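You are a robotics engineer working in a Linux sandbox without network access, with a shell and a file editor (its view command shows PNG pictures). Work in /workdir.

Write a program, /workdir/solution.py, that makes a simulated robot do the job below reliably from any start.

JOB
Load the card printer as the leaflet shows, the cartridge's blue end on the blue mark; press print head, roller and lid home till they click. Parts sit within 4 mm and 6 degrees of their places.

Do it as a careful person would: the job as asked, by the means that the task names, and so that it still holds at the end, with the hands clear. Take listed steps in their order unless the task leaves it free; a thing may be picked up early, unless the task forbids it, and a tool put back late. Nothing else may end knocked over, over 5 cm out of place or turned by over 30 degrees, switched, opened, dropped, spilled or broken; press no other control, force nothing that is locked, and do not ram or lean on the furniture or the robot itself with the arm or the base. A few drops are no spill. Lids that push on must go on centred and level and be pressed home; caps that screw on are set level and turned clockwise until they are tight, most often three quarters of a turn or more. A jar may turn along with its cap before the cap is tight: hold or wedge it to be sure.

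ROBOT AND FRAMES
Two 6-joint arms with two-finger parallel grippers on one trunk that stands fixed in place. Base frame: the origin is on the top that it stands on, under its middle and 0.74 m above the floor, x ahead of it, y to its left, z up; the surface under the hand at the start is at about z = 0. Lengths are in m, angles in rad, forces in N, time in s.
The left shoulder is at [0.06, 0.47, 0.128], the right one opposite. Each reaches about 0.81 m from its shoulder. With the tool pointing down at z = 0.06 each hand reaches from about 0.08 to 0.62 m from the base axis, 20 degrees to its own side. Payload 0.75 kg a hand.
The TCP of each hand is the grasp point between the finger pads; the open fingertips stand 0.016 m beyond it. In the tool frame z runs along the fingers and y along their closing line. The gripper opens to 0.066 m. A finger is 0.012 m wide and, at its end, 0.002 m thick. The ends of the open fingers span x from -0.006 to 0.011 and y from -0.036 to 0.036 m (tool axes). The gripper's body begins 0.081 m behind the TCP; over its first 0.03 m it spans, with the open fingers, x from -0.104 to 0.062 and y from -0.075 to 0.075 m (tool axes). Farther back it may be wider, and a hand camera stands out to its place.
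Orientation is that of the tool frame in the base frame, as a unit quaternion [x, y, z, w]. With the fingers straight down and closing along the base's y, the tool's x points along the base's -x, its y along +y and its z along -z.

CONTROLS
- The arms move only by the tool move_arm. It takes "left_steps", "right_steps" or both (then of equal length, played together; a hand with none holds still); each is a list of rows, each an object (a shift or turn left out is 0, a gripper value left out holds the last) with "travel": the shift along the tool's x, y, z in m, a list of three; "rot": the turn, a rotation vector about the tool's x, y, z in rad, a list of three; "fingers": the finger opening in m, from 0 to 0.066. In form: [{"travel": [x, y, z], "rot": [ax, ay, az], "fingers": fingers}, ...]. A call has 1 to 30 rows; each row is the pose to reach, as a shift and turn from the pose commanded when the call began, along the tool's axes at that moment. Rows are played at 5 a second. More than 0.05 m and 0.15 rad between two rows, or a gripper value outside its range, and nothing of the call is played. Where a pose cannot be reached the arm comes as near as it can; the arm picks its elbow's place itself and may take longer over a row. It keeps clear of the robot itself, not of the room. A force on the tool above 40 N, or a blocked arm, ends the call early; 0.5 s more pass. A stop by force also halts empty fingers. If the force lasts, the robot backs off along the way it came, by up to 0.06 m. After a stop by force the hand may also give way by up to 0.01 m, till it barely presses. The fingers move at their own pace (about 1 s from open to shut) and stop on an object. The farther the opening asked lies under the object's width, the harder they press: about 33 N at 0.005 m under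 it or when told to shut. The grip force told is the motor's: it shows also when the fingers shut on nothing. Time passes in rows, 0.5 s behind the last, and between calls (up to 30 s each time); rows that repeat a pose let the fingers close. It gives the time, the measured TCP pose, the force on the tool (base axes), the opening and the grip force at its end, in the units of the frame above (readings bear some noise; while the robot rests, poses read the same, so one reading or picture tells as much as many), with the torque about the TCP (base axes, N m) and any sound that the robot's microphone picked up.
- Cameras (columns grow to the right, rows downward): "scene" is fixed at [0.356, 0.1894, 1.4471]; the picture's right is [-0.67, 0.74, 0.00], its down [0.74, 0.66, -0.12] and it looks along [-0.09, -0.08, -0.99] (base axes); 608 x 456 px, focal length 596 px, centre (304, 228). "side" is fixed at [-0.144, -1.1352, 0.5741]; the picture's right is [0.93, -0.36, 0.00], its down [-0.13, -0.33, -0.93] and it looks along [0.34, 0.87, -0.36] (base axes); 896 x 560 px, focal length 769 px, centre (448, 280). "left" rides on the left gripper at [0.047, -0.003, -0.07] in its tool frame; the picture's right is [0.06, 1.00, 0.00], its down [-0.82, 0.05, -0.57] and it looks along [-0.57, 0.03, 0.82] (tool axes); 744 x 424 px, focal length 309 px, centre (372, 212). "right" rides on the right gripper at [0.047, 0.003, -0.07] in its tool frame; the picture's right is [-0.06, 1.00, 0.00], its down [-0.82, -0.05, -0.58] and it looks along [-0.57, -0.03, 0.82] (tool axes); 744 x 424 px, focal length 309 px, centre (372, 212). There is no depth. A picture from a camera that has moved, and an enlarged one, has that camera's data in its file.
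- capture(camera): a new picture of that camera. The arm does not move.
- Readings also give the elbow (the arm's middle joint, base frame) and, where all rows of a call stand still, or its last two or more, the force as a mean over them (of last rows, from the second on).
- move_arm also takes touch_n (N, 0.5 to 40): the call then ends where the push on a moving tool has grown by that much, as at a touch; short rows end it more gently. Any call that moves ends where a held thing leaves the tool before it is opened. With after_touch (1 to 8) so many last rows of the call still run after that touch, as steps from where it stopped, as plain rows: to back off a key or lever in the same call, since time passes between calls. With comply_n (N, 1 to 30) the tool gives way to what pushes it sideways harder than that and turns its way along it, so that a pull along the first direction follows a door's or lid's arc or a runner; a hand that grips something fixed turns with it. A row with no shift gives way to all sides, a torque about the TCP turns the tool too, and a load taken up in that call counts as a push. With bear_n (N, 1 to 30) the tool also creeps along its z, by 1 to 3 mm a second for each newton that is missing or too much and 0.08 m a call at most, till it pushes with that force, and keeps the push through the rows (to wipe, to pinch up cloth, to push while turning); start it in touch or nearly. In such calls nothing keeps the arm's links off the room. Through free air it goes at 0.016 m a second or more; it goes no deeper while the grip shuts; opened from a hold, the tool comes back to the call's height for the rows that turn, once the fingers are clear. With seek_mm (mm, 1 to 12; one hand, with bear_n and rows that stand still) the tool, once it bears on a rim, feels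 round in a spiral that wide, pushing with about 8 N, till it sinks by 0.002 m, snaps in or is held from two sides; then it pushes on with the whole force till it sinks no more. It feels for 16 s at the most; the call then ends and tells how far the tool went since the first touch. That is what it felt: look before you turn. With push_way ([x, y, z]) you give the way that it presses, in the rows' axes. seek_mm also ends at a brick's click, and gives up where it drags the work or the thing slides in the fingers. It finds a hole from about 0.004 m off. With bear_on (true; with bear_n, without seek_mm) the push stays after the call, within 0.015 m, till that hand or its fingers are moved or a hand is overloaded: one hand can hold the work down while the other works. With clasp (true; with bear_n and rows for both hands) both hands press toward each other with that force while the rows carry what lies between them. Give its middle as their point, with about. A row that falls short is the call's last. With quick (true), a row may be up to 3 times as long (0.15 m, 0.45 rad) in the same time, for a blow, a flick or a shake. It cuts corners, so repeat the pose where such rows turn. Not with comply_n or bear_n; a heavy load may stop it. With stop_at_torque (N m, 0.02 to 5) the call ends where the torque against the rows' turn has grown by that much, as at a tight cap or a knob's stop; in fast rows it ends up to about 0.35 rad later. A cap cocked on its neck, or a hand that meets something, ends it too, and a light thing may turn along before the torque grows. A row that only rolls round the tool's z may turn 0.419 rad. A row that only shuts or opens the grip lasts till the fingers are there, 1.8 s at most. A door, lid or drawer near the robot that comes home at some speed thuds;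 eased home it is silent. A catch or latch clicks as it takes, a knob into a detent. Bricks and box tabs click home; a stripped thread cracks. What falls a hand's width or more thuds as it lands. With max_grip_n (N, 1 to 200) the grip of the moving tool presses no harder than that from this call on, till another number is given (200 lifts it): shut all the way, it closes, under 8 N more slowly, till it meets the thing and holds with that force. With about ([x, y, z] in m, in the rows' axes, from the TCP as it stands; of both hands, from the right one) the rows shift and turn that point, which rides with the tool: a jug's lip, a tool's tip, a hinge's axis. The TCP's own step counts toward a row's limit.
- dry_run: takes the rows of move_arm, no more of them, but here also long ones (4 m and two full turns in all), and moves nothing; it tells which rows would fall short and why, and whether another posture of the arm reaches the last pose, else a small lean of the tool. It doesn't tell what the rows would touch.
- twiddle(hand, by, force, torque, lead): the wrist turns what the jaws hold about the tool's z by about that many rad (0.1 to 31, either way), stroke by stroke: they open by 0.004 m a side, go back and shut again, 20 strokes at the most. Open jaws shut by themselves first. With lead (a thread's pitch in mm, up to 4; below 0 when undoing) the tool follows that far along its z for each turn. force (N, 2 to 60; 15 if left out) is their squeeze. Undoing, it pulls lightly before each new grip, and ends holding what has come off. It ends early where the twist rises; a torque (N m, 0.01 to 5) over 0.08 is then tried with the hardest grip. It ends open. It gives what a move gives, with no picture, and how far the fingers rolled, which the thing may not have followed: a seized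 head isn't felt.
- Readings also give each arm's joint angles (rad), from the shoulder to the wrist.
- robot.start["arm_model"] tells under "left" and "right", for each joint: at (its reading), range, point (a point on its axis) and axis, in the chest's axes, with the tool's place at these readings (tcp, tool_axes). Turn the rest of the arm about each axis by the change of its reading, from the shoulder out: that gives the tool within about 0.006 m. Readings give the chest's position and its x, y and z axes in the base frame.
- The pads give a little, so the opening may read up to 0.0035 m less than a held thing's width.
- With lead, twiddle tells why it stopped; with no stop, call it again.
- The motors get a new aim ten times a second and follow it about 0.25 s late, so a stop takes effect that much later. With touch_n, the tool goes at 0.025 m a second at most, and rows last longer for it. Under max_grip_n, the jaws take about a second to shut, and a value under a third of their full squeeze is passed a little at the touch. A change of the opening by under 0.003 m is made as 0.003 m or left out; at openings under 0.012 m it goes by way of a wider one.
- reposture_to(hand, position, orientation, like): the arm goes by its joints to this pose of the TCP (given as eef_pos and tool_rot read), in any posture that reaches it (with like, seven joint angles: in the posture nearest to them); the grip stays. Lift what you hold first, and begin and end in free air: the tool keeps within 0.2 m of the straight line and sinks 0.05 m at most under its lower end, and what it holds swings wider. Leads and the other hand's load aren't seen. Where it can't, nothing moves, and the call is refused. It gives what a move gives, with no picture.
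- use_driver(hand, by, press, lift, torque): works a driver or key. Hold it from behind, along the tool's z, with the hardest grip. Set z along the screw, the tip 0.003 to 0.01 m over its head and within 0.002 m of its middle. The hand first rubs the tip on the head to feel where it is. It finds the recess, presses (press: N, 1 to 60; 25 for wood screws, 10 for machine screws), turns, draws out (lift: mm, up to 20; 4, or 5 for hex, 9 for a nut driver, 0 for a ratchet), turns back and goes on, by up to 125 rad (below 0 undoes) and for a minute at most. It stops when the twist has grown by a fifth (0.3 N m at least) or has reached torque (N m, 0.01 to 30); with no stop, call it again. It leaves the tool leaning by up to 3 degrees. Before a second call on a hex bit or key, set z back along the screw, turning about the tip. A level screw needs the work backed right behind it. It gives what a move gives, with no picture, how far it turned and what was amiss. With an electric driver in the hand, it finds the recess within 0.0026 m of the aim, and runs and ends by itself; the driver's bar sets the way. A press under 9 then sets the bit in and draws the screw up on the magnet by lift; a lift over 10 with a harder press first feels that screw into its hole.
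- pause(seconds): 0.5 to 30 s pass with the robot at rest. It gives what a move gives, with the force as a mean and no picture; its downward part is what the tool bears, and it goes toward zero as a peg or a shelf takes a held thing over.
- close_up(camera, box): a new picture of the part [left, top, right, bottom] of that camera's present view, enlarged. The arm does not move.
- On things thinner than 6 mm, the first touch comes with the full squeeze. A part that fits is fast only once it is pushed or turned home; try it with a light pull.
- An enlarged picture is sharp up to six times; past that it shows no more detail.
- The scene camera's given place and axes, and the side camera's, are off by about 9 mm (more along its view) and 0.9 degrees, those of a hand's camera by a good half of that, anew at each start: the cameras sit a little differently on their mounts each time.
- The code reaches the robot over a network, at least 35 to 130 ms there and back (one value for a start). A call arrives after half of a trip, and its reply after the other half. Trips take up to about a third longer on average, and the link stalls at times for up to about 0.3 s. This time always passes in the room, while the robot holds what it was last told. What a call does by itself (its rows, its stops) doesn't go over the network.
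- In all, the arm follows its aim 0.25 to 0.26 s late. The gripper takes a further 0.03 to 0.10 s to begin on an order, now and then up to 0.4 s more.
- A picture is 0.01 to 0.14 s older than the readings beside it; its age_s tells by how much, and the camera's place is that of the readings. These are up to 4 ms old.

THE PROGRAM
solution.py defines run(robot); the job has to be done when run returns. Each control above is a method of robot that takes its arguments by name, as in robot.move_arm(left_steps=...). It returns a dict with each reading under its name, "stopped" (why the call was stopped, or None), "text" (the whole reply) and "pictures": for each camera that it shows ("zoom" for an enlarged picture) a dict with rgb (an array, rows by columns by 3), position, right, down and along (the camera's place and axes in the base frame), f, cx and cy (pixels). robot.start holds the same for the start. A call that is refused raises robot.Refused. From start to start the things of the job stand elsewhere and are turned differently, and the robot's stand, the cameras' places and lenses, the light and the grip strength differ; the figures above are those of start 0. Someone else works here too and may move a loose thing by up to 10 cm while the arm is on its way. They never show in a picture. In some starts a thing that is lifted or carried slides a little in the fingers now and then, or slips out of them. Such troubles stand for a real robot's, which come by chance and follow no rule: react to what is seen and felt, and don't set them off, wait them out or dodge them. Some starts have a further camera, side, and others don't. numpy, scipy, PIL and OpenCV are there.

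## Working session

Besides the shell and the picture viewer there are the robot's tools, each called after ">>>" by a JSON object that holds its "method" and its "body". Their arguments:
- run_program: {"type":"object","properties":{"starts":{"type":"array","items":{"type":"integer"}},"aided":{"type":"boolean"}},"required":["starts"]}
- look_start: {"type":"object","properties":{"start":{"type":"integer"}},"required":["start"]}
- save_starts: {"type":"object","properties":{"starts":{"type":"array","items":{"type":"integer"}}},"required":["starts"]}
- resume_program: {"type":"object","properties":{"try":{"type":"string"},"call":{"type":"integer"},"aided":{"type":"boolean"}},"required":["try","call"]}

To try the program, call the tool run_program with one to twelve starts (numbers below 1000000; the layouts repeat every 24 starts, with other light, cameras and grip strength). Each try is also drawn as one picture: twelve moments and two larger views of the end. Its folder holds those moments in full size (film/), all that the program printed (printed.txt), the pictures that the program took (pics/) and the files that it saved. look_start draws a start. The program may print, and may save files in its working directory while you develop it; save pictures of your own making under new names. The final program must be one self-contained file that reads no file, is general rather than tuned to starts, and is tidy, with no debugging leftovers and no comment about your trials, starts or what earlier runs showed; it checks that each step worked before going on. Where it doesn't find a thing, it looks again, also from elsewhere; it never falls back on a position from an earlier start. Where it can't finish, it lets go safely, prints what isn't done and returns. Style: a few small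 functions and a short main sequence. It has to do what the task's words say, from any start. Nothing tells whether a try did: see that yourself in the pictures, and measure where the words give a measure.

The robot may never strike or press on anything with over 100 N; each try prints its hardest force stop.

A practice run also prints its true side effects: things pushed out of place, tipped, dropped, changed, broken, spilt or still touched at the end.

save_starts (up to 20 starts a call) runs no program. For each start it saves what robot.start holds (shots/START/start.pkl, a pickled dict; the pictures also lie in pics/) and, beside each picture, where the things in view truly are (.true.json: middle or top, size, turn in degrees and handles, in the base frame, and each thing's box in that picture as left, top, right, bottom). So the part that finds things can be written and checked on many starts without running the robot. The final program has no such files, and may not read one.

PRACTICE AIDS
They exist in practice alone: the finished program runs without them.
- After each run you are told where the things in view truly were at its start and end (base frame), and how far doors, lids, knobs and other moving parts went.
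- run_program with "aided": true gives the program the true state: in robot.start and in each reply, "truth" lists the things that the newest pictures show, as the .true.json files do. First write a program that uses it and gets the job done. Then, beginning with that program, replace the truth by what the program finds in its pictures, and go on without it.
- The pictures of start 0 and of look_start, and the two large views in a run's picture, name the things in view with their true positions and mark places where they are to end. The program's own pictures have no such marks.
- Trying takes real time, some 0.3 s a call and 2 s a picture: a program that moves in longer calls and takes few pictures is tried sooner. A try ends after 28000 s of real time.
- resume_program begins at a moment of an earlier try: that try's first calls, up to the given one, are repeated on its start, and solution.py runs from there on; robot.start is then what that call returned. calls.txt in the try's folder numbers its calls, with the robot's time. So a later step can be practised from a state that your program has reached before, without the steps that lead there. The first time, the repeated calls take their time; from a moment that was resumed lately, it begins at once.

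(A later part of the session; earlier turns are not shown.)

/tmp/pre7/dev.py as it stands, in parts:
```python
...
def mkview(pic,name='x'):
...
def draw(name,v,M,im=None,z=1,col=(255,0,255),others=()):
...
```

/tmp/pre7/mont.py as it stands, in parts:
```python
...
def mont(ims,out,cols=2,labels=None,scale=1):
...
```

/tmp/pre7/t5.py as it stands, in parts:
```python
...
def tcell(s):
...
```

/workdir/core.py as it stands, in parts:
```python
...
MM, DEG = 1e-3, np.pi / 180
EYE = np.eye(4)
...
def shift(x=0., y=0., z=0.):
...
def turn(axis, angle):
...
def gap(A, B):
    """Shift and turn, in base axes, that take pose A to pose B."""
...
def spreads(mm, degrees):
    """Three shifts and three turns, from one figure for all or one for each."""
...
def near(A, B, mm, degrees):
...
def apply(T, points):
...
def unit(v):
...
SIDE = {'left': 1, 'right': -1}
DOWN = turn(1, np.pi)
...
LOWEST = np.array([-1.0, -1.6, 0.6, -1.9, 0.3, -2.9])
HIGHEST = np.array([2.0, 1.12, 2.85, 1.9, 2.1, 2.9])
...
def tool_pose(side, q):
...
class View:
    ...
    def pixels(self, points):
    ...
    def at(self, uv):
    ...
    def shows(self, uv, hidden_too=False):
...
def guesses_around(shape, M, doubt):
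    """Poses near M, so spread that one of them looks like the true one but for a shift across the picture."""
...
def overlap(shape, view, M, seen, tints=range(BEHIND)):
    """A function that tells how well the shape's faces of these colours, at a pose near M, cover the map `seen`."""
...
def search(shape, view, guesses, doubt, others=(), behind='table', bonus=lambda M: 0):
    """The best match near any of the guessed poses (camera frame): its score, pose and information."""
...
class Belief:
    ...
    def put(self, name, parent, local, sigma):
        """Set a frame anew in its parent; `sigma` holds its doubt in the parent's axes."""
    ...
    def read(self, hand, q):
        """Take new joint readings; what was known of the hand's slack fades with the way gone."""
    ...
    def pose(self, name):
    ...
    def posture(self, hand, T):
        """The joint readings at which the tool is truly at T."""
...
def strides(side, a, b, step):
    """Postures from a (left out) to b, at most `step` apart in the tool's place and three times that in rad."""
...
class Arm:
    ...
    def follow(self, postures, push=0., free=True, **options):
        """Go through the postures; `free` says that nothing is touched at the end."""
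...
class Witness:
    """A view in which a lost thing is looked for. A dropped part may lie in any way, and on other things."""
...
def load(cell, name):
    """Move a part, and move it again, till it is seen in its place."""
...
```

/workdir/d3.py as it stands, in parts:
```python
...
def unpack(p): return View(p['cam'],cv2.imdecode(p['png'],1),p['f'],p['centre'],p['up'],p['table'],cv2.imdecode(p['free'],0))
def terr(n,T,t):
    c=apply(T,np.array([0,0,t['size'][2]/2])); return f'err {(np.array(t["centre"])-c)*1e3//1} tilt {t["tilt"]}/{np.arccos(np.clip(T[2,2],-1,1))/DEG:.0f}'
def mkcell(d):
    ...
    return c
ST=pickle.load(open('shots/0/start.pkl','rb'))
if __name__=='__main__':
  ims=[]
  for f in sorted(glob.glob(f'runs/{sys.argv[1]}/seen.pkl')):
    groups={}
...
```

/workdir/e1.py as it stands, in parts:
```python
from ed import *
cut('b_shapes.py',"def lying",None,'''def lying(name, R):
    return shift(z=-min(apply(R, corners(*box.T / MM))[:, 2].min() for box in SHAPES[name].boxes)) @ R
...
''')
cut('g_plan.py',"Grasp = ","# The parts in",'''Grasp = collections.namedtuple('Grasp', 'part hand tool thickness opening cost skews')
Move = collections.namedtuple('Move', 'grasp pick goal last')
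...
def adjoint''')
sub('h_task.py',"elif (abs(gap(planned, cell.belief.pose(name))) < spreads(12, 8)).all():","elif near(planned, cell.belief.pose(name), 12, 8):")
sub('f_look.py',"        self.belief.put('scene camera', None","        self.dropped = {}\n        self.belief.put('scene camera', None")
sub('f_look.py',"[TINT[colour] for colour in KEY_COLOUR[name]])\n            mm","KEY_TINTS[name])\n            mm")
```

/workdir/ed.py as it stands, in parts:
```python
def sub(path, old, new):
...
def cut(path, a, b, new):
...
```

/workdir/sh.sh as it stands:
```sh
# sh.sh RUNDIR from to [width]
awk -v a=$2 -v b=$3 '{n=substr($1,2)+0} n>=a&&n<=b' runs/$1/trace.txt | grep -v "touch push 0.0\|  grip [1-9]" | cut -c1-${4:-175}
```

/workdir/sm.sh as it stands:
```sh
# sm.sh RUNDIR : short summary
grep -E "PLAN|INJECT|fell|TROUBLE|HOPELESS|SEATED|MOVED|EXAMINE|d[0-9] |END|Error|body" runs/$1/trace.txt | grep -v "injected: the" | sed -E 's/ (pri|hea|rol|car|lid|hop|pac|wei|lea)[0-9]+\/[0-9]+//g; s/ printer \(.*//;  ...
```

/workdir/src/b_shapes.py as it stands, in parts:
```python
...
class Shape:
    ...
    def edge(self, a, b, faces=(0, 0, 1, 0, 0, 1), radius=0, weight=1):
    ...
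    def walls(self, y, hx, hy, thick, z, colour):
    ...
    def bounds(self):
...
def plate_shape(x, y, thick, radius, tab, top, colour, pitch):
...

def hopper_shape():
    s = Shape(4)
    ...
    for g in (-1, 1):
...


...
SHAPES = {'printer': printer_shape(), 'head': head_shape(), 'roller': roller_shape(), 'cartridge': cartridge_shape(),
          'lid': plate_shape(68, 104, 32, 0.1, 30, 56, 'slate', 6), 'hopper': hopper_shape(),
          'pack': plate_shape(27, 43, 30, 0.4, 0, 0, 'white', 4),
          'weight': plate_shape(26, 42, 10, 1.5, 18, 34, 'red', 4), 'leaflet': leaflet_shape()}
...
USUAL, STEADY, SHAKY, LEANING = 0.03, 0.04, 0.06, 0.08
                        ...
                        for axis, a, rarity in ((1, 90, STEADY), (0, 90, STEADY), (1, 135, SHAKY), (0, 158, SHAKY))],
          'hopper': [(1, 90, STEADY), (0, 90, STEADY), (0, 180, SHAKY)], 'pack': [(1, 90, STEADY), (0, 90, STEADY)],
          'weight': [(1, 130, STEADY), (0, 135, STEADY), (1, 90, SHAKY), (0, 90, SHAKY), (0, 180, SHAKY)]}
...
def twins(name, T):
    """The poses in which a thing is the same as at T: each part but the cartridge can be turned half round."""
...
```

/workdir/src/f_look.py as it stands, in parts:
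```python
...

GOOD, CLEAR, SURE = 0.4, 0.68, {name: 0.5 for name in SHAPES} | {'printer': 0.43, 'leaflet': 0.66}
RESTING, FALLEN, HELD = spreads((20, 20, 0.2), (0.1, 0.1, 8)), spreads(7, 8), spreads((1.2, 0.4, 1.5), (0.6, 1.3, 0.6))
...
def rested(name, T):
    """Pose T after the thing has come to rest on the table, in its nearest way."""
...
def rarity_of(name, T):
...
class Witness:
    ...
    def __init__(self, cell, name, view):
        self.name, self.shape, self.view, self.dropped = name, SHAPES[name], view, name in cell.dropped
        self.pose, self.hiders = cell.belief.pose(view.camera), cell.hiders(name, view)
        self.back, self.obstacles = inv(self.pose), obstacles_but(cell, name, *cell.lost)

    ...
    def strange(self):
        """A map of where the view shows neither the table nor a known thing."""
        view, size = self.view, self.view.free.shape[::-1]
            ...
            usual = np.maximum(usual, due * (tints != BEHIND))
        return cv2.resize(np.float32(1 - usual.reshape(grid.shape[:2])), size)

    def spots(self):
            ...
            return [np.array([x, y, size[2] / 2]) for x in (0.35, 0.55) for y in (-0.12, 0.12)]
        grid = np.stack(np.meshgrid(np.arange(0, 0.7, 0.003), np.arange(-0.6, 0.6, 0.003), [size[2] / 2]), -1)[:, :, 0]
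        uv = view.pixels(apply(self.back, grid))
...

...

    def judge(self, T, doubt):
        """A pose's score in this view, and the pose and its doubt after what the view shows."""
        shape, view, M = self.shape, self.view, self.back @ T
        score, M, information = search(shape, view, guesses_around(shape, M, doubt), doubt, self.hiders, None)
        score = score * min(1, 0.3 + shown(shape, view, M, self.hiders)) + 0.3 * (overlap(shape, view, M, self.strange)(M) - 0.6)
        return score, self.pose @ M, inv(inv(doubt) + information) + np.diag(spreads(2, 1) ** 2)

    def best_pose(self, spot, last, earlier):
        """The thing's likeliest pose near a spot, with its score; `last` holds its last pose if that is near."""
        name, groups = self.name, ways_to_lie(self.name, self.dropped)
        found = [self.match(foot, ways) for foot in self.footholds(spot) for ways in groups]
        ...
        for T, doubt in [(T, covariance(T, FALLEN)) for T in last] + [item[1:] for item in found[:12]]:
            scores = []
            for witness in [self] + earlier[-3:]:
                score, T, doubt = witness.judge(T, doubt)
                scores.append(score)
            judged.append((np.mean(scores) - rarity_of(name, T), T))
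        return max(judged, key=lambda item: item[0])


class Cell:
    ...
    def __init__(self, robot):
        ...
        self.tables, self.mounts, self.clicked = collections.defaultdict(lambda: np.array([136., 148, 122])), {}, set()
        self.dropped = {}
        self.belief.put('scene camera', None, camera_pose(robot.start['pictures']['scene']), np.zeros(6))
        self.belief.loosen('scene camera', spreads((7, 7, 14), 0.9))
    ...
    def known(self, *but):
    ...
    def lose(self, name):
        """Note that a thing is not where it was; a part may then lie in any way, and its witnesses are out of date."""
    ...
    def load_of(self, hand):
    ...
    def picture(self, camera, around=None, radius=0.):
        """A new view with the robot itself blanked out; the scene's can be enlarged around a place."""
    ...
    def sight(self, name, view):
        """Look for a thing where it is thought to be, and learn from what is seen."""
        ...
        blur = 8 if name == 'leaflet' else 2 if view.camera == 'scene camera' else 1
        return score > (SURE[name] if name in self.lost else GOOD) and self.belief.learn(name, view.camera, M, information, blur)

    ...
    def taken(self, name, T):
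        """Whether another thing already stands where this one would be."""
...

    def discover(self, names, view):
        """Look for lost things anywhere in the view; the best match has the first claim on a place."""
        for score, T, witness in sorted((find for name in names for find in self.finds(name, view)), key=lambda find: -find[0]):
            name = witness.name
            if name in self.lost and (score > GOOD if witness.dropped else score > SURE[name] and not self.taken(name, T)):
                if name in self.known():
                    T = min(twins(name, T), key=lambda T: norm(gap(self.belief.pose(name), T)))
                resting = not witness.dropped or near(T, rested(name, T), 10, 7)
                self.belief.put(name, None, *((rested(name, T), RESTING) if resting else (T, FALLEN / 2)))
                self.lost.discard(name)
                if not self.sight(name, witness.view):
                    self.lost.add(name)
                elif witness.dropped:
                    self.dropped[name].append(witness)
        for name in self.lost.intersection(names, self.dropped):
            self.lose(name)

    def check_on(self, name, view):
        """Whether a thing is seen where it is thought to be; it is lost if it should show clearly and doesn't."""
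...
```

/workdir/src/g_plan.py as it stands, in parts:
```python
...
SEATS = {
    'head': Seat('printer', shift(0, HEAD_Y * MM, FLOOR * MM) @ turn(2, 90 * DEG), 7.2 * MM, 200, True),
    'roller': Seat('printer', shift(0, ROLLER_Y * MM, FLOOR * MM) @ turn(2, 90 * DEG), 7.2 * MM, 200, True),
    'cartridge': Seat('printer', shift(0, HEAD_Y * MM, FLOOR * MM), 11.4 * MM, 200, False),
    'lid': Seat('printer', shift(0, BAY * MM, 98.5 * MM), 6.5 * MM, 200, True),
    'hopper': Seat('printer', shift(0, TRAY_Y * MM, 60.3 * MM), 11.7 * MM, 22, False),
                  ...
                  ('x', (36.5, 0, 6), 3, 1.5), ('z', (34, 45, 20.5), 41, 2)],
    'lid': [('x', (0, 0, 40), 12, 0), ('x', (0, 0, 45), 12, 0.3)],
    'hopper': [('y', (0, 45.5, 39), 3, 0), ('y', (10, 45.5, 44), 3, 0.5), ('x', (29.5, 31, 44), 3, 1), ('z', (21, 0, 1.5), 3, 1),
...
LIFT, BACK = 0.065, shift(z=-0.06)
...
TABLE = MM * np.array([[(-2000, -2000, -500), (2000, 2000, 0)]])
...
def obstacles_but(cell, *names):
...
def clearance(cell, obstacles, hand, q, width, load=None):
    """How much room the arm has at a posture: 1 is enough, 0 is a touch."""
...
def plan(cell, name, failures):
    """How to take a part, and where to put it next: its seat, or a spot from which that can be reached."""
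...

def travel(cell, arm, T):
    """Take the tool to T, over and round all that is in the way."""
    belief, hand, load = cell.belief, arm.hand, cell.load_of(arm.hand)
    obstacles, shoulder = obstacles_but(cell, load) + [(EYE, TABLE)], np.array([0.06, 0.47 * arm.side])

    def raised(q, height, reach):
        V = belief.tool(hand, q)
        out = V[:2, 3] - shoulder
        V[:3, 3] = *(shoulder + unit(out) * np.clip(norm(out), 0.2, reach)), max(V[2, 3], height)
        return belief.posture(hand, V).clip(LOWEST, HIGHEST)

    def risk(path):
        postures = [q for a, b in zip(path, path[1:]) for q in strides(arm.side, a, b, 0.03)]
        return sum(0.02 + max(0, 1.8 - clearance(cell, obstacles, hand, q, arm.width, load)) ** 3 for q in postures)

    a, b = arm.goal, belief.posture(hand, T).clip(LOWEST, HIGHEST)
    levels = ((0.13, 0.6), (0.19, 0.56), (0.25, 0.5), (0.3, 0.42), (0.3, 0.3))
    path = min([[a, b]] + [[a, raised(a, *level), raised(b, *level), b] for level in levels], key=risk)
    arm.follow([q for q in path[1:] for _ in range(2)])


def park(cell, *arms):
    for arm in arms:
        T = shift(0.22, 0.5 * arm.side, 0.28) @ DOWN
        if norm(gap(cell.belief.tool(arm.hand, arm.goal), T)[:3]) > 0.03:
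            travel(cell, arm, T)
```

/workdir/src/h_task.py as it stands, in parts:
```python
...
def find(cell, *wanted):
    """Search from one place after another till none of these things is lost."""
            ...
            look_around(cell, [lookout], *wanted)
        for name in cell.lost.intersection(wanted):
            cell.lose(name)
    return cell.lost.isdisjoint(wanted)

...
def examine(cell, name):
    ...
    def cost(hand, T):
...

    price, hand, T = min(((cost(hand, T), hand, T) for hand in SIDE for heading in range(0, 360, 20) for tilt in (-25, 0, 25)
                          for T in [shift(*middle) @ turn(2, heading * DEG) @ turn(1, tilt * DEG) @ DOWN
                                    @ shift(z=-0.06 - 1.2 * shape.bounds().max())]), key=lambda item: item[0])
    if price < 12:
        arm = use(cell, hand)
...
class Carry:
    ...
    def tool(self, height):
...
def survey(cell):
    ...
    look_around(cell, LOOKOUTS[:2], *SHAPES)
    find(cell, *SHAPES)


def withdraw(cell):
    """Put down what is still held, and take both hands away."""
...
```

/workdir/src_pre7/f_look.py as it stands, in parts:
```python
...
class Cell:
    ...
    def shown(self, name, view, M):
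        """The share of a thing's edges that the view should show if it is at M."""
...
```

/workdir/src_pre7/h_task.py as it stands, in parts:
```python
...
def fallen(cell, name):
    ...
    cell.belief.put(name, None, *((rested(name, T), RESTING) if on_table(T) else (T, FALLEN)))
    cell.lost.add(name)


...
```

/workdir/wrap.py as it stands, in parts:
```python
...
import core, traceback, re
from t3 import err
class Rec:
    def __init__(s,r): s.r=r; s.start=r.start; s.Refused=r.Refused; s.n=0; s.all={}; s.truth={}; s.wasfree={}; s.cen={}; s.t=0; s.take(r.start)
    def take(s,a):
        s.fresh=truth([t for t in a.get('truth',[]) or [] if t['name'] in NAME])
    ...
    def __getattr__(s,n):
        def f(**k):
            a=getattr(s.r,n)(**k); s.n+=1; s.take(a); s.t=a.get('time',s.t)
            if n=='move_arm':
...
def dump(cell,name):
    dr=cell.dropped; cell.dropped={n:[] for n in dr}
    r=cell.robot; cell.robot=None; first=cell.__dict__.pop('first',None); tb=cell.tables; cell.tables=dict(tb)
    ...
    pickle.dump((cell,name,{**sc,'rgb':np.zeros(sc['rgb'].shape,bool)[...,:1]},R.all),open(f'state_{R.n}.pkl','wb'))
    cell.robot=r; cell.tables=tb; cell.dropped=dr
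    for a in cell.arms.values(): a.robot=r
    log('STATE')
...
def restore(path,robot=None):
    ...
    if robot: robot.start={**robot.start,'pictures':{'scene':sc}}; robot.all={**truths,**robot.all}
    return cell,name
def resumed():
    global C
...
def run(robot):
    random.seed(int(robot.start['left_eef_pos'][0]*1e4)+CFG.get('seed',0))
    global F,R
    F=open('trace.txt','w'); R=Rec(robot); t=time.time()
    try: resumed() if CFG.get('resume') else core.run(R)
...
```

```bash
cd /workdir && export OMP_NUM_THREADS=1 && cat > d6.py <<'E'
# d6.py RUN k... : show the witnesses of these looks with the best pose and the strange map
from d3 import *
D=pickle.load(open(f'runs/{sys.argv[1]}/seen.pkl','rb')); ims=[]; L=[]
for d in D:
    if str(d['k']) in sys.argv[2:]:
        c=mkcell(d); v=unpack(d['view']); w=Witness(c,d['name'],v); im=draw(d['name'],v,w.back@d['T'],others=w.hiders)
        if os.environ.get('S'): im=np.hstack([im,np.repeat((255*w.strange*v.free)[...,None],3,2).astype(np.uint8)])
        ims.append(cv2.resize(im,None,fx=float(os.environ.get('Z',.5)),fy=float(os.environ.get('Z',.5)),interpolation=cv2.INTER_AREA)); L.append(f"{d['k']} {d['score']:.2f}")
mont(ims,'v.png',int(os.environ.get('C',4)),L)
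E
python3 d6.py 024_start30 70 73 75; cat > p6.py <<'E'
from t5 import *
for s in range(0,12,2):
    st=pickle.load(open(f'shots/{s}/start.pkl','rb')); v=mkview(st['pictures']['scene'])
    g=np.stack(np.meshgrid(np.arange(-.3,1,.005),np.arange(-.8,.8,.005),[0.]),-1)[:,:,0]; uv=v.pixels(apply(inv(v.pose),g))
    t=(v.colours[0][v.at(uv)]*v.shows(uv))>.6; t=cv2.morphologyEx(t.astype(np.uint8),cv2.MORPH_OPEN,np.ones((5,5)))
    n,lab,stt,_=cv2.connectedComponentsWithStats(t); k=1+stt[1:,4].argmax(); P=g[lab==k]
    print(s,np.percentile(P[:,0],[.3,99.7]),np.percentile(P[:,1],[.3,99.7]))
E
python3 p6.py
```

```text
0 [0.03 0.7 ] [-0.58  0.64]
2 [-0.06  0.91] [-0.38  0.62]
4 [-0.08  0.54] [-0.37  0.47]
6 [-0.05  0.76] [-0.37  0.56]
8 [-0.05  0.4 ] [-0.63  0.37]
10 [-0.04  0.76] [-0.61  0.6 ]
```

View /workdir/v.png

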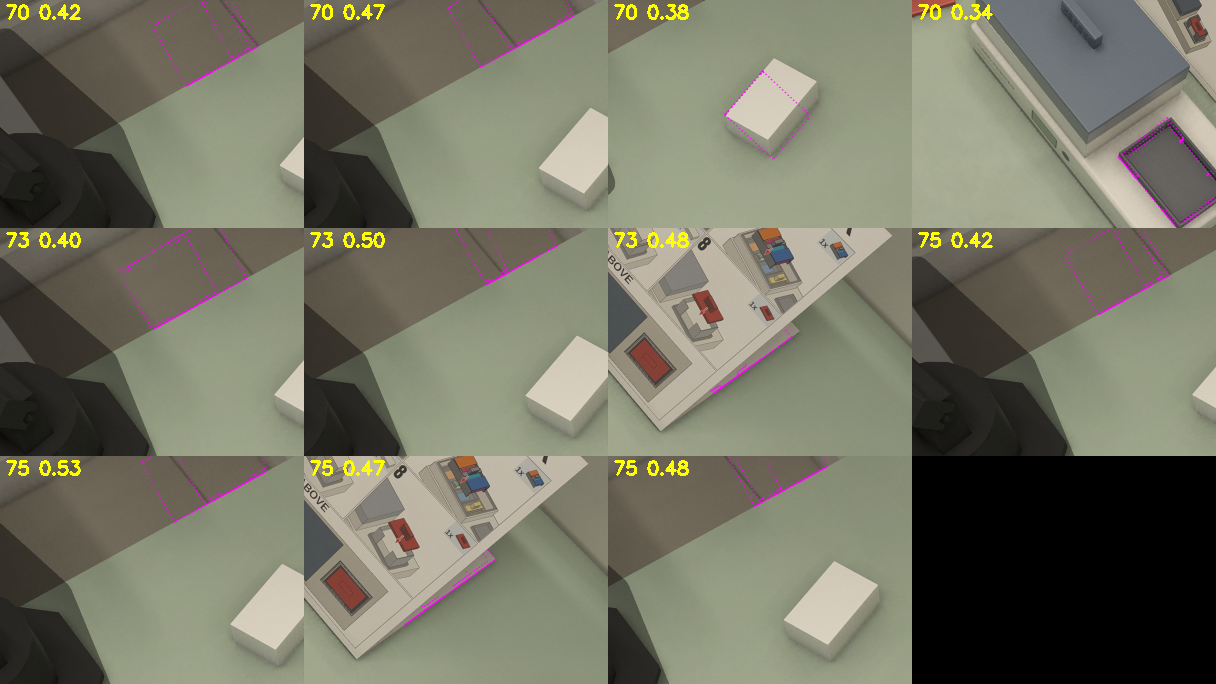

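```bash
cd /workdir && sh sm.sh 024_start31 0 9999 120 | grep -v "EXAMINE\|SEATED"; sh sm.sh 024_start32 0 9999 120| grep -v "EXAMINE\|SEATED" | awk '/INJECT/{p=1} p'
```

```text
[26] PLAN head left 29  lean 10>10 (0.29 0.53) > (0.41 0.48) tilt 90
[49] PLAN head left 28  lean 50>40 (0.41 0.48) > (0.41 0.48) tilt 0
[72] PLAN head left 12  lean 0>0 (0.41 0.48) > seat
[78]   MOVED cartridge 58 mm
[107] PLAN roller left 22  lean 10>10 (0.18 0.34) > (0.41 0.48) tilt 90
[131] PLAN roller left 28  lean 50>40 (0.41 0.48) > (0.41 0.48) tilt 0
[157] PLAN roller left 28  lean 10>10 (0.41 0.48) > seat
[192]  look48 scene ?car77d0 
[195]  look49 left ?car78d1  err (-1 -6 -0) tilt 0/0
[195] PLAN cartridge left 12  lean 0>0 (0.40 0.31) > seat
[199]  look51 left ?car79d2  err (-1 -5 -0) tilt 0/0
[221] PLAN lid right 12  lean 0>0 (0.42 -0.33) > (0.41 -0.36) tilt 0
[244] PLAN lid right 12  lean 40>40 (0.41 -0.36) > seat
[260] INJECT lid 46/67 (-0.043 -0.174 0.230)
[261]   MOVED hopper 37 mm
[265]   fell lid thought (0.297 -0.122 0.075) true ([0.29, -0.147, 0.059], 134.0, 31)
[273]  look69 scene hop!20/0 ?lid83d0 ?hop60d0 ?hop40d0 ?hop15d0 ?hop59d0 
[276]  look70 right ?lid35d1 ?lid80d1  err (-13 -13 21) tilt 31/149
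[276] NO PLAN lid
[278]  look71 right pri!34/0 ?lid77d2  err (-13 -13 22) tilt 31/149
[278] NO PLAN lid
[281]  look72 right ?lid72d3  err (-12 -13 21) tilt 31/148
[281] NO PLAN lid
[287]  look73 left ?lid69d4  err (-3 -3 0) tilt 31/31
[287] PLAN lid right 12  lean 49>40 (0.30 -0.13) > seat
[296]  look75 right pri!33/0 ?lid65d5 ?lid65d5 ?lid65d5  err (-4 -4 0) tilt 31/32
[334]  look84 right ?hop64d1 ?hop11d1 ?hop11d1 ?hop64d1  err (-3 -3 -0) tilt 0/0
[334] PLAN hopper right 3  lean 0>0 (0.15 -0.17) > seat
[339]  look86 right ?hop64d2  err (-3 -3 -0) tilt 0/0
[348] INJECT hopper 12/37 (-0.148 -0.167 0.204)
[353]   fell hopper thought (0.228 -0.112 0.000) true ([0.15, -0.118, 0.028], -145.0, 0)
[358]  look89 scene ?hop77d0 
[361]  look90 right ?hop72d1  err (-3 -3 -0) tilt 0/0
[361] PLAN hopper right 3  lean 0>0 (0.15 -0.12) > seat
[367]  look92 right ?hop69d2  err (-2 -3 -0) tilt 0/0
[406] PLAN pack left 54  lean 0>0 (0.52 0.39) > (0.17 -0.00) tilt 0
[429] PLAN pack right 54  lean 0>0 (0.17 0.00) > seat
[447] INJECT pack 30/45 (-0.055 -0.082 0.158)
[452]   fell pack thought (0.313 -0.045 0.115) true ([0.098, -0.197, 0.015], 160.0, 0)
[457]  look116 scene ?pac75d0 
[459]  look117 right ?pac77d1  err (-3 -3 -0) tilt 0/0
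[459] PLAN pack right 54  lean 0>0 (0.10 -0.19) > seat
[466]  look119 right ?pac80d2  err (-3 -3 0) tilt 0/0
[490] PLAN weight left 12  lean 0>0 (0.11 0.17) > (0.17 0.08) tilt 0
[516] PLAN weight right 12  lean 10>10 (0.17 0.08) > seat
[528]   MOVED weight 7 mm
[528] TROUBLE in pick_up : the fingers do not get round the weight
[534]  look137 scene ?wei96d0 
[537]  look138 left ?wei91d1  err (-1 -2 0) tilt 0/0
[537] PLAN weight right 12  lean 10>10 (0.17 0.09) > seat
[544]  look140 right ?wei90d2  err (-2 -4 0) tilt 0/0
[574] END real 1856s
[175] INJECT roller 13/39 (-0.161 0.087 0.144)
[180]   fell roller thought (0.216 0.015 0.000) true ([0.154, -0.009, 0.01], -171.0, 90)
[186]  look43 scene ?rol80d0 
[190]  look44 left ?rol79d1  err (-5 0 0) tilt 90/90
[190] PLAN roller right 28  lean 0>0 (0.18 -0.01) > (0.13 -0.24) tilt 90
[196]  look45 right ?rol82d2  err (-5 1 0) tilt 90/90
[217] PLAN roller right 28  lean 40>50 (0.13 -0.24) > (0.13 -0.24) tilt 0
[240] PLAN roller right 28  lean 10>10 (0.13 -0.24) > seat
[269] PLAN cartridge left 34  lean 20>20 (0.39 0.21) > seat
[304] PLAN lid right 12  lean 20>20 (0.40 -0.39) > seat
[321] INJECT lid 19/34 (0.043 -0.125 0.190)
[326]   fell lid thought (0.395 -0.157 0.118) true ([0.414, -0.226, 0.07], 141.0, 23)
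[330]  look79 scene ?lid83d0 
[334]  look80 right pri!39/0 hop!35/3 ?lid69d1  err (-4 -0 3) tilt 23/22
[334] PLAN lid right 12  lean 4>20 (0.41 -0.22) > seat
[340]  look82 right pri!30/10 ?lid65d2 ?lid65d2 ?lid65d2  err (-4 1 2) tilt 23/23
[366] PLAN hopper right 3  lean 0>0 (0.17 -0.12) > seat
[397] PLAN pack left 54  lean 10>10 (0.20 0.19) > (0.17 -0.00) tilt 0
[421] PLAN pack right 54  lean 0>0 (0.17 -0.00) > seat
[438] INJECT pack 32/46 (-0.040 -0.055 0.162)
[443]   fell pack thought (0.331 -0.132 0.129) true ([0.357, -0.175, 0.107], 51.0, 90)
[451]  look110 scene ?pac27d0 ?pac65d0 ?pac19d0 ?pac66d0 
[454]  look111 right ?pac12d1 ?pac31d1 ?pac-4d1 ?pac58d1  err (-5 0 -1) tilt 90/90
[454] PLAN pack right 54  lean 50>40 (0.37 -0.18) > (0.41 -0.40) tilt 0
[457]  look112 right ?pac-7d2 ?pac62d2 ?pac62d2  err (-5 0 -0) tilt 90/89
[457] PLAN pack right 54  lean 39>50 (0.35 -0.17) > (0.41 -0.40) tilt 0
[460]  look113 right ?pac63d3 ?pac63d3  err (-5 -0 0) tilt 90/90
[479] PLAN pack right 54  lean 0>0 (0.41 -0.40) > seat
[507] PLAN weight left 12  lean 0>0 (0.41 0.33) > (0.17 -0.00) tilt 0
[520] INJECT weight 15/30 (-0.032 0.189 0.164)
[525]   fell weight thought (0.299 0.084 0.129) true ([0.246, 0.172, 0.015], -32.0, 129)
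[531]  look132 scene ?wei92d0 
[535]  look133 left ?wei77d1  err (-3 -2 -1) tilt 129/130
[535] PLAN weight left 36  lean 40>68 (0.24 0.16) > (0.21 0.12) tilt 22
[538]  look134 left ?wei72d2  err (-4 -1 -1) tilt 129/130
[557]  look139 left ?wei78d0  err (-4 0 0) tilt 0/0
[562]  look140 left ?wei86d1  err (-5 -2 0) tilt 0/0
[562] PLAN weight right 36  lean 20>20 (0.22 0.13) > seat
[568]  look142 right ?wei88d2  err (-5 -1 0) tilt 0/0
[594] END real 1814s
```

```bash
cd /workdir && sh sm.sh 024_start34 0 9999 120| grep -v "EXAMINE\|SEATED" | awk '/INJECT/{p=1} p'
```

```text
[39] INJECT head 10/12 (0.186 0.327 0.076)
[44]   fell head thought (0.528 0.363 0.012) true ([0.495, 0.414, 0.01], 145.0, 108)
[53]  look9 scene ?hea56d0 ?hea14d0 ?hea21d0 ?hea57d0 
[57]  look10 left ?hea60d1 ?hea4d1 ?hea3d1  err (7 0 0) tilt 108/107
[57] PLAN head left 28  lean 27>10 (0.48 0.42) > (0.49 0.44) tilt 90
[59]  look11 left ?hea64d2  err (7 0 0) tilt 108/107
[80] PLAN head left 28  lean 27>10 (0.49 0.44) > (0.49 0.44) tilt 90
[103] PLAN head left 28  lean 50>40 (0.49 0.44) > (0.49 0.44) tilt 0
[128] PLAN head left 12  lean 0>0 (0.49 0.44) > seat
[159] PLAN roller left 28  lean 40>50 (0.30 0.41) > (0.37 0.48) tilt 0
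[165]   MOVED roller 53 mm
[166] TROUBLE in pick_up : the roller has gone
[172]  look40 scene ?rol86d0 
[176]  look41 left ?rol80d1  err (9 -1 -0) tilt 90/90
[176] PLAN roller left 28  lean 40>50 (0.26 0.39) > (0.37 0.48) tilt 0
[180]  look42 left ?rol80d2  err (9 -1 0) tilt 90/90
[201] PLAN roller left 28  lean 10>10 (0.37 0.48) > seat
[236] PLAN cartridge left 12  lean 0>0 (0.16 0.24) > seat
[251] INJECT cartridge 11/29 (-0.130 0.157 0.141)
[256]   fell cartridge thought (0.234 0.177 0.105) true ([0.204, 0.181, 0.031], 18.0, 158)
[261]  look61 scene ?car71d0 
[265]  look62 left hea!36/5 ?car36d1 ?car63d1 ?car61d1  err (9 0 -0) tilt 158/158
[265] PLAN cartridge left 41  lean 68>66 (0.21 0.18) > (0.45 0.48) tilt 24
[268]  look63 left ?car57d2 ?car23d2 ?car-23d2 ?car57d2 car!34/2 car!34/2 
[273]  look64 scene ?car70d0 
[276]  look65 left ?car62d1 ?car63d1 car!24/3 car!24/3 
[280]  look66 scene ?car74d0 
[283]  look67 left ?car17d1 ?car27d1 ?car-5d1 ?car39d1 
[287]  look68 scene ?car70d0 
[287] PLAN cartridge left 41  lean 69>68 (0.21 0.18) > (0.45 0.48) tilt 24
[291]  look69 left ?car64d1 ?car34d1 ?car-9d1 ?car65d1  err (10 1 -0) tilt 158/158
[313]  look74 left ?car69d0  err (7 1 -0) tilt 0/0
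[317]  look75 left ?car72d1  err (8 2 -0) tilt 0/0
[317] PLAN cartridge left 12  lean 0>0 (0.45 0.48) > seat
[321]  look77 left ?car75d2  err (8 1 -0) tilt 0/0
[345] PLAN lid right 12  lean 40>40 (0.45 -0.33) > seat
[362] INJECT lid 22/70 (0.088 -0.247 0.196)
[363]   MOVED leaflet 5 mm
[367]   fell lid thought (0.432 -0.199 0.089) true ([0.505, -0.13, 0.041], 92.0, 147)
[374]  look89 scene ?lid64d0 ?lid17d0 ?lid8d0 ?lid63d0 
[377]  look90 right ?lid52d1 ?lid40d1 ?lid-25d1 ?lid53d1  err (10 -2 1) tilt 147/146
[377] NO PLAN lid
[380]  look91 right lea!19/6 ?lid48d2 ?lid48d2  err (12 -0 -3) tilt 147/144
[380] NO PLAN lid
[383]  look92 right ?lid50d3 ?lid47d3 ?lid50d3  err (12 1 -0) tilt 147/146
[383] NO PLAN lid
[386]  look93 right lea!38/1 ?lid41d4 ?lid46d4  err (10 1 -0) tilt 147/146
[386] NO PLAN lid
[388]  look94 right ?lid48d5 ?lid45d5 ?lid-22d5 ?lid48d5  err (11 -4 2) tilt 147/146
[388] HOPELESS no hand can move the lid
[388] PLAN hopper right 3  lean 0>0 (0.17 -0.09) > seat
[401] INJECT hopper 21/37 (-0.116 -0.204 0.255)
[406]   fell hopper thought (0.239 -0.175 0.000) true ([0.189, -0.143, 0.031], 42.0, 90)
[414]  look99 scene ?hop55d0 ?hop37d0 ?hop52d0 ?hop63d0 
[418]  look100 right ?hop55d1 ?hop55d1 ?hop55d1  err (11 1 -0) tilt 90/90
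[418] PLAN hopper right 3 SKEW lean 51>40 (0.20 -0.16) > (0.13 -0.20) tilt 0
[421]  look101 right ?hop-3d2 ?hop-5d2 ?hop-9d2 ?hop51d2  err (10 2 -0) tilt 90/90
[426]   MOVED hopper 9 mm
[440] PLAN hopper right 3  lean 0>0 (0.13 -0.20) > seat
[471] PLAN pack left 54  lean 30>30 (0.21 0.47) > (0.17 -0.16) tilt 0
[483] TROUBLE in follow : the left arm was stopped: stopped in row 6 (left hand): the held thing left the tool; the comm
[485]   fell pack thought (0.212 0.472 0.067) true ([0.219, 0.474, 0.015], 117.0, 0)
[491]  look119 scene ?pac45d0 ?pac76d0 
[493]  look120 left ?pac74d1  err (7 -1 -0) tilt 0/0
[493] PLAN pack left 54  lean 30>30 (0.21 0.47) > (0.13 -0.12) tilt 0
[495]  look121 left ?pac77d2  err (7 1 -0) tilt 0/0
[515] PLAN pack right 54  lean 0>1 (0.13 -0.12) > seat
[533] INJECT pack 33/50 (-0.132 -0.244 0.273)
[538]   fell pack thought (0.225 -0.215 0.000) true ([0.235, -0.228, 0.015], 125.0, 0)
[542]  look131 scene ?pac88d0 
[545]  look132 right ?pac84d1  err (10 1 -0) tilt 0/0
[545] PLAN pack right 54  lean 0>1 (0.22 -0.23) > seat
[551]  look134 right ?pac87d2  err (11 2 -0) tilt 0/0
[574] PLAN weight left 36  lean 0>0 (0.38 0.29) > (0.17 -0.00) tilt 0
[600] PLAN weight right 12  lean 0>1 (0.17 -0.00) > seat
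[619] INJECT weight 30/45 (-0.053 -0.080 0.157)
[624]   fell weight thought (0.304 -0.051 0.110) true ([0.113, -0.105, 0.017], 72.0, 0)
[629]  look153 scene ?wei88d0 
[633]  look154 right ?wei87d1  err (11 1 0) tilt 0/0
[633] PLAN weight right 36  lean 0>1 (0.10 -0.11) > seat
[638]  look156 right ?wei85d2  err (9 2 0) tilt 0/0
[667] END real 2965s
```

```bash
cd /workdir && export OMP_NUM_THREADS=1 && python3 ov.py runs/024_start34 63 65 90 92 s=0.9; sh sh.sh 024_start31 516 529 150
```

```text
[516]  look133 left wei81/1  err (-1 -4 0) tilt 0/0
[516] STATE
[516] PLAN weight right 12  lean 10>10 (0.17 0.08) > seat t=1445.0
[521]  look134 right lid75/2 hop59/1 pac86/2 wei68/3 
[523]  look135 right wei76/2  err (-1 -3 1) tilt 0/0
[523] PICK_UP
[526]  look136 right wei70/7 
[528]   MOVED weight 7 mm
[528]   settle (7.1 3.2 22.0 2.1 -0.2 -0.8) 2 calls
[528] TROUBLE in pick_up : the fingers do not get round the weight
[528] STATE
[528] RECOVER
```

View /workdir/v.png

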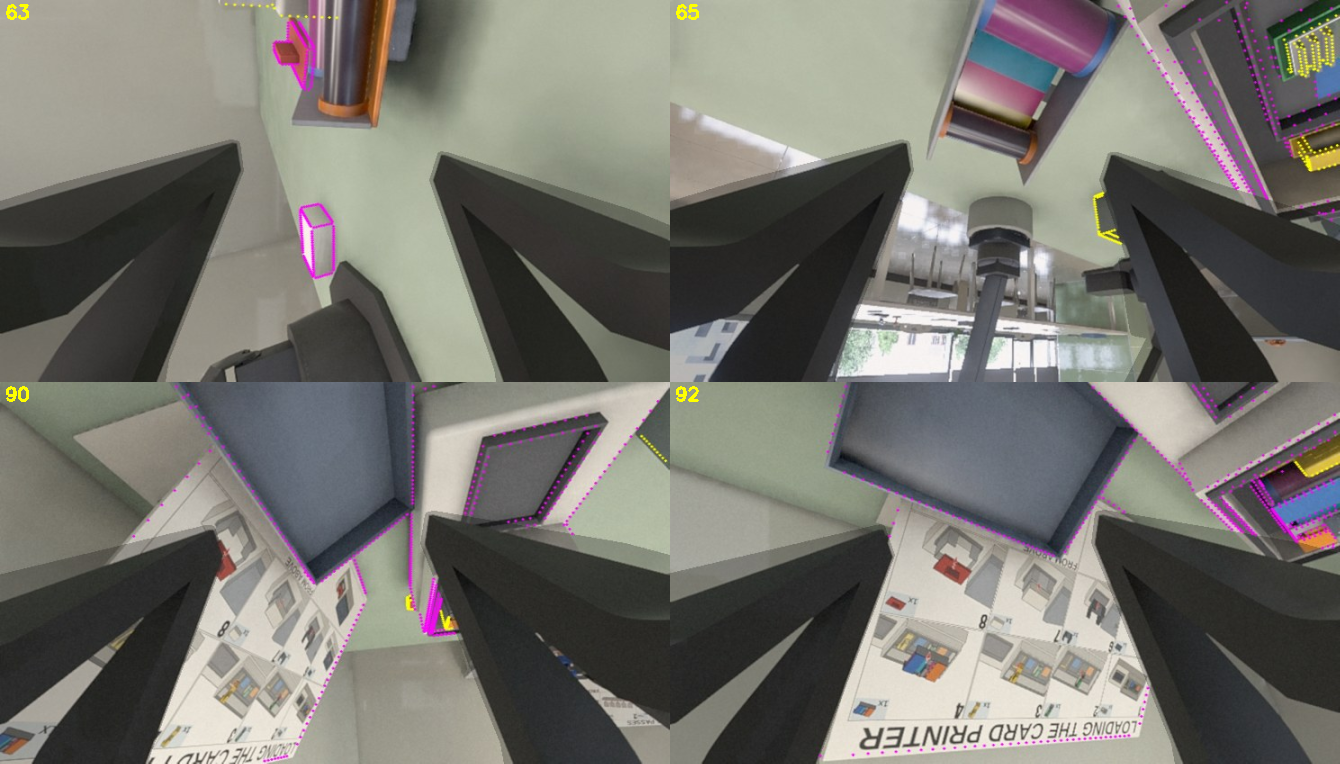

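```bash
cd /workdir && for f in runs/01[789]*/trace.txt runs/02*/trace.txt; do awk -v f=${f:5:11} '/PLAN/{p=$3" "$4" "$5; ph="plan"} /PICK_UP/{ph="pick"} /INSERT/{ph="insert"} /SET_DOWN/{ph="setdown"} /inhand/{k++} /PICK_UP/{k=0} /TROUBLE/&&(/left the tool/||/slipped out/)&&!/injected/{printf "%s %s %s %s checks=%d ", f,$1,p,ph,k; w=1} w&&(/ err /||/fell/){ match($0,/tilt [0-9]+|true.*\) p/); print substr($0,RSTART,RLENGTH); w=0} END{if(w)print ""}' $f; done
```

```text
017_start0/ [39] head left 28 pick checks=0 
017_start3/ [488] pack right 54 insert checks=1 
017_start8/ [178] cartridge left 34 pick checks=0 
019_start10 [90] head left 12 insert checks=1 019_start10 [128] head left 28 pick checks=0 019_start10 [152] head left 12 insert checks=1 019_start10 [517] weight right 12 insert checks=1 019_start10 [536] weight right 12 pick checks=0 
019_start5/ [412] pack right 54 pick checks=0 
019_start8/ [254] lid right 12 insert checks=1 019_start8/ [421] weight right 12 pick checks=0 
021_start24 [78] head left 29 pick checks=0 tilt 108
021_start24 [149] head left 12 pick checks=0 tilt 0
021_start24 [380] pack left 54 setdown checks=2 tilt 0
021_start24 [404] pack right 54 insert checks=1 
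022_start30 [183] roller right 28 setdown checks=1 true ([0.168, -0.073, 0.026], 105.0, 33) p
022_start33 [637] weight right 12 pick checks=0 true ([0.353, -0.126, 0.081], -90.0, 0) p
024_start34 [483] pack left 54 pick checks=0 true ([0.219, 0.474, 0.015], 117.0, 0) p
```

```bash
cd /workdir && export OMP_NUM_THREADS=1 && python3 - <<'E'
from ed import *
# --- lid
sub('b_shapes.py',"def hopper_shape():",'''def lid_shape():
    s = plate_shape(68, 104, 32, 0.1, 30, 56, 'slate', 6)
    s.boxes[0, 0, 2] = 28 * MM
    s.walls(0, 64, 100, 4, (0, 28), 'slate')
    for z in (0, 28):
        for a, b in itertools.pairwise([(-64, -100, z), (64, -100, z), (64, 100, z), (-64, 100, z), (-64, -100, z)]):
            s.edge(a, b, (0, 0, -1, 0, 0, -1), weight=0.5)
    return s


def hopper_shape():''')
sub('b_shapes.py',"'lid': plate_shape(68, 104, 32, 0.1, 30, 56, 'slate', 6), ","'lid': lid_shape(), ")
sub('b_shapes.py',"          'hopper': [(1, 90, STEADY)","          'lid': [(1, 90, STEADY), (1, 159, SHAKY), (0, 180, SHAKY)],\n          'hopper': [(1, 90, STEADY)")
sub('g_plan.py',"('x', (0, 0, 45), 12, 0.3)],","('x', (0, 0, 45), 12, 0.3), ('y', (0, 0, 44), 60, 2), ('x', (66, 0, 13), 4, 1),\n            ('x', (66, 60, 13), 4, 2), ('y', (0, 102, 13), 4, 1.5), ('y', (45, 102, 13), 4, 2), ('z', (60, 0, 16), 32, 2)],")
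# --- witnesses
sub('f_look.py',"self.back, self.obstacles = inv(self.pose), obstacles_but(cell, name, *cell.lost)","self.back, self.obstacles, self.first = inv(self.pose), obstacles_but(cell, name, *cell.lost), cell.first_witness")
sub('f_look.py','''"""A map of where the view shows neither the table nor a known thing."""''','''"""A map of where the view shows neither the table, nor a known thing, nor what was there from the first."""''')
sub('f_look.py',"""        return cv2.resize(np.float32(1 - usual""","""        if self.first:
            rays = view.rays(uv) @ self.pose[:3, :3].T
            ground = self.pose[:3, 3] - rays * self.pose[2, 3] / rays[:, 2:].clip(None, -0.01)
            uv = self.first.view.pixels(apply(self.first.back, ground))
            clutter = cv2.dilate(self.first.strange * self.first.view.free, np.ones((7, 7)))
            usual = np.maximum(usual, np.where(self.first.view.shows(uv, True), clutter[self.first.view.at(uv)], 1))
        return cv2.resize(np.float32(1 - usual""")
sub('f_look.py',"        self.dropped = {}\n","        self.dropped, self.first_witness = {}, None\n")
sub('f_look.py',"self.name, self.shape, self.view, self.dropped = name, SHAPES[name], view, name in cell.dropped","self.name, self.shape, self.view, self.dropped = name, SHAPES.get(name), view, name in cell.dropped")
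sub('f_look.py',"np.arange(0, 0.7, 0.003), np.arange(-0.6, 0.6, 0.003)","np.arange(-0.1, 0.72, 0.003), np.arange(-0.63, 0.63, 0.003)")
cut('f_look.py','    def judge(self','    def best_pose(','''    def judge(self, T, doubt):
        """A pose's score in this view, the share of the thing that shows, and the pose and its doubt after that."""
        shape, view, M = self.shape, self.view, self.back @ T
        if shown(shape, view, M, self.hiders) < 0.1:
            return 0., 0., T, doubt
        score, M, information = search(shape, view, guesses_around(shape, M, doubt), doubt, self.hiders, None)
        return (score + 0.3 * (overlap(shape, view, M, self.strange)(M) - 0.6), shown(shape, view, M, self.hiders),
                self.pose @ M, inv(inv(doubt) + information) + np.diag(spreads(2, 1) ** 2))

''')
cut('f_look.py','            scores = []\n','        return max(judged','''            scores = []
            for witness in [self] + earlier[-3:]:
                score, share, T, doubt = witness.judge(T, doubt)
                scores.append((score, share))
            scores, shares = np.transpose(scores)
            judged.append((scores @ shares / max(shares.sum(), 0.7) * min(1, shares[0] / 0.25) - rarity_of(name, T), T))
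''')
cut('f_look.py','    def discover(','    def check_on(','''    def discover(self, names, view):
        """Look for lost things anywhere in the view; the best match has the first claim on a place."""
        finds = sorted((find for name in names for find in self.finds(name, view)), key=lambda find: -find[0])
        for name, witness in {witness.name: witness for _, _, witness in finds[::-1] if witness.dropped}.items():
            self.dropped[name].append(witness)
        for score, T, witness in finds:
            name = witness.name
            if name in self.lost and (score > GOOD if witness.dropped else score > SURE[name] and not self.taken(name, T)):
                if name in self.known():
                    T = min(twins(name, T), key=lambda T: norm(gap(self.belief.pose(name), T)))
                resting = not witness.dropped or near(T, rested(name, T), 10, 7)
                self.belief.put(name, None, *((rested(name, T), RESTING) if resting else (T, FALLEN / 2)))
                self.lost.discard(name)
                if not self.sight(name, witness.view):
                    self.lost.add(name)

''')
sub('f_look.py',"return score > (SURE[name] if name in self.lost else GOOD) and self.belief","enough = SURE[name] if name in self.lost else GOOD if rarity_of(name, self.belief.pose(name)) <= USUAL else POOR\n        return score > enough and self.belief")
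sub('f_look.py',"GOOD, CLEAR, SURE = 0.4, 0.68, ","POOR, GOOD, CLEAR, SURE = 0.3, 0.4, 0.68, ")
sub('h_task.py',"""        for name in cell.lost.intersection(wanted):
            cell.lose(name)
""","""        for name in cell.lost.intersection(wanted, SEATS):
            cell.dropped.setdefault(name, [])
""")
sub('h_task.py',"""            cell.lose(name)
            failures.append""","""            cell.lost.add(name)
            failures.append""")
sub('h_task.py',"""    find(cell, *SHAPES)
""","""    find(cell, *SHAPES)
    park(cell, *cell.arms.values())
    cell.first_witness = Witness(cell, None, cell.picture('scene'))
""")
cut('h_task.py',"    price, hand, T = min(","    if price < 12","""    ahead = inv(shift(*[0.047, 0, -0.07] + (0.11 + 1.5 * shape.bounds().max()) * np.array([-0.42, 0, 0.91])))
    poses = [shift(*middle) @ turn(2, heading * DEG) @ turn(1, tilt * DEG) @ DOWN @ ahead
             for heading in range(0, 360, 20) for tilt in (-25, 0, 25)]
    price, hand, T = min(((cost(hand, T), hand, T) for hand in SIDE for T in poses), key=lambda item: item[0])
""")
cut('g_plan.py','def travel(','def park(','''def travel(cell, arm, T):
    """Take the tool to T, over and round all that is in the way; a load is carried no higher than it has to be."""
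    belief, hand, load = cell.belief, arm.hand, cell.load_of(arm.hand)
    obstacles, shoulder = obstacles_but(cell, load) + [(EYE, TABLE)], np.array([0.06, 0.47 * arm.side])
    a, b = arm.goal, belief.posture(hand, T).clip(LOWEST, HIGHEST)

    def via(share, height, reach, floor=True):
        V = belief.tool(hand, a + share * (b - a))
        out = V[:2, 3] - shoulder
        V[:3, 3] = *(shoulder + unit(out) * np.clip(norm(out), 0.2, reach)), max(V[2, 3] * floor, height)
        return belief.posture(hand, V).clip(LOWEST, HIGHEST)

    def risk(path):
        postures = [q for a, b in itertools.pairwise(path) for q in strides(arm.side, a, b, 0.03)]
        return sum(0.02 + 0.25 * bool(load) * tool_pose(arm.side, q)[2, 3]
                   + max(0, 1.8 - clearance(cell, obstacles, hand, q, arm.width, load)) ** 3 for q in postures)

    levels = ((0.13, 0.6), (0.16, 0.58), (0.19, 0.56), (0.22, 0.53), (0.25, 0.5), (0.3, 0.42), (0.3, 0.3))
    paths = [[a, b]] + [[a, via(0, *level), via(1, *level), b] for level in levels]
    if load:
        low = belief.tool(hand, a)[2, 3], 0.6, False
        paths += [[a, via(share / 2, *low), via(share, *low), via(share + 0.15, *level), via(1, *level), b]
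                  for share in (0.35, 0.6, 0.8) for level in levels[:5]]
    arm.follow([q for q in min(paths, key=risk)[1:] for _ in range(2)])


''')
s=open('wrap.py').read()
s=s.replace("    dr=cell.dropped;","    fw=cell.first_witness; cell.first_witness=None\n    if fw and not os.path.exists('first.pkl'): pickle.dump(dict(view=packview(fw.view),pose=fw.pose,strange=fw.strange.astype(np.float16)),open('first.pkl','wb'))\n    dr=cell.dropped;").replace("cell.dropped=dr\n","cell.dropped=dr; cell.first_witness=fw\n")
s=s.replace("    return cell,name\n","    cell.first_witness=loadfirst(os.path.dirname(path))\n    return cell,name\n")
s=s.replace("from t3 import err\n","from t3 import err\nfrom d3 import loadfirst\nT0=time.time()\n")
s=s.replace("            a=getattr(s.r,n)(**k);","            if time.time()-T0>CFG.get('cap',1500) and n=='move_arm': raise TimeoutError('cap')\n            a=getattr(s.r,n)(**k);")
s=s.replace("    global F,R\n","    global F,R,T0\n    T0=time.time()\n")
open('wrap.py','w').write(s)
s=open('d3.py').read()
s=s.replace("def terr(","""def loadfirst(run):
    if not os.path.exists(run+'/first.pkl'): return None
    d=pickle.load(open(run+'/first.pkl','rb')); w=Witness.__new__(Witness); w.view=unpack(d['view']); w.pose=d['pose']; w.back=inv(w.pose); w.strange=d['strange'].astype(np.float32); return w
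def terr(""").replace("pickle.load(open('shots/0/start.pkl','rb'))","pickle.load(open('/workdir/shots/0/start.pkl','rb'))")
open('d3.py','w').write(s)
E
cat > p7.py <<'E'
# carry paths offline
from t5 import *
for s in map(int,sys.argv[1:]):
    c=tcell(s); o=''
    for n,seat in SEATS.items():
        for i in range(5):
            g,pk,P,done=plan(c,n,[]); arm=c.arms[g.hand]
            if done:
                arm.goal=c.belief.posture(g.hand,shift(z=LIFT)@c.belief.pose(n)@pk); c.belief.put(n,g.hand,inv(g.tool),spreads(1,1)); arm.width=g.thickness
                got=[]; arm.follow=lambda P:got.extend(P); t=time.time(); travel(c,arm,shift(z=max(LIFT,seat.depth+.022))@P@g.tool); t=time.time()-t
                Q=[arm.goal]
                for q in got: Q+=strides(arm.side,Q[-1],q,.03)
                H=np.array([(c.belief.tool(g.hand,q)@inv(g.tool))[2,3] for q in Q]); ob=obstacles_but(c,n)+[(EYE,TABLE)]
                o+=f' {n[:3]} {len(Q)} h{H.mean()*1e3:.0f}/{H.max()*1e3:.0f} c{min(clearance(c,ob,g.hand,q,arm.width,n) for q in Q):.1f} {t:.0f}s |'
            c.belief.put(n,None,P,spreads(1,1))
            if done: break
    print(s,o,flush=True)
E
(python3 p7.py 6 7 8 > a.txt 2>&1 &); python3 p7.py 9 10 0; python3 p5.py 3 4 lid; cat a.txt
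```

```text
9  hea 48 h104/130 c1.5 6s | rol 55 h142/148 c1.7 7s | car 25 h124/132 c1.7 3s | lid 64 h189/200 c2.0 9s | hop 45 h102/125 c1.2 7s | pac 18 h144/160 c1.8 2s | wei 20 h148/161 c2.0 2s |
10  hea 23 h101/130 c1.9 3s | rol 53 h112/149 c1.7 7s | car 29 h131/144 c1.7 4s | lid 44 h135/163 c1.9 7s | hop 37 h211/248 c1.2 3s | pac 19 h145/161 c1.8 2s | wei 29 h150/159 c1.9 4s |
0  hea 42 h103/131 c2.0 5s | rol 26 h161/177 c1.3 3s | car 26 h125/133 c1.7 3s | lid 49 h161/169 c1.8 7s | hop 45 h160/168 c2.0 6s | pac 42 h149/190 c0.7 7s | wei 57 h154/159 c0.9 9s |
lid [0 0] r12(3s) r12(0s) l12(0s) l12(0s)
lid [ 0 90] r32Tr12(1s) r60l12(1s) l60(1s) r60l12(2s)
lid [  0 159] r32STr12(3s) l32STl12(1s) r4r12(3s) r32Tr12(3s)
6  hea 26 h102/154 c1.8 3s | rol 23 h127/176 c0.6 2s | car 16 h122/134 c1.7 2s | lid 43 h161/169 c2.0 6s | hop 40 h160/170 c1.2 5s | pac 20 h147/162 c1.8 3s | wei 20 h147/160 c2.0 3s |
7  hea 42 h103/131 c2.0 5s | rol 53 h112/149 c1.5 8s | car 18 h124/136 c1.7 2s | lid 60 h173/202 c1.3 8s | hop 40 h161/171 c1.9 5s | pac 45 h154/160 c1.8 7s | wei 18 h146/160 c1.9 2s |
8  hea 24 h116/129 c1.7 3s | rol 41 h111/147 c0.9 5s | car 68 h161/172 c1.7 9s | lid 31 h143/163 c1.5 4s | hop 17 h147/169 c2.0 2s | pac 40 h156/166 c1.4 6s | wei 21 h170/192 c1.9 3s |Traceback (most recent call last):
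  File "/workdir/p5.py", line 19, in <module>
    try: g,pk,Q,done=plan(c,n,[])
         ^^^^^^^^^^^
TypeError: cannot unpack non-iterable NoneType object
```

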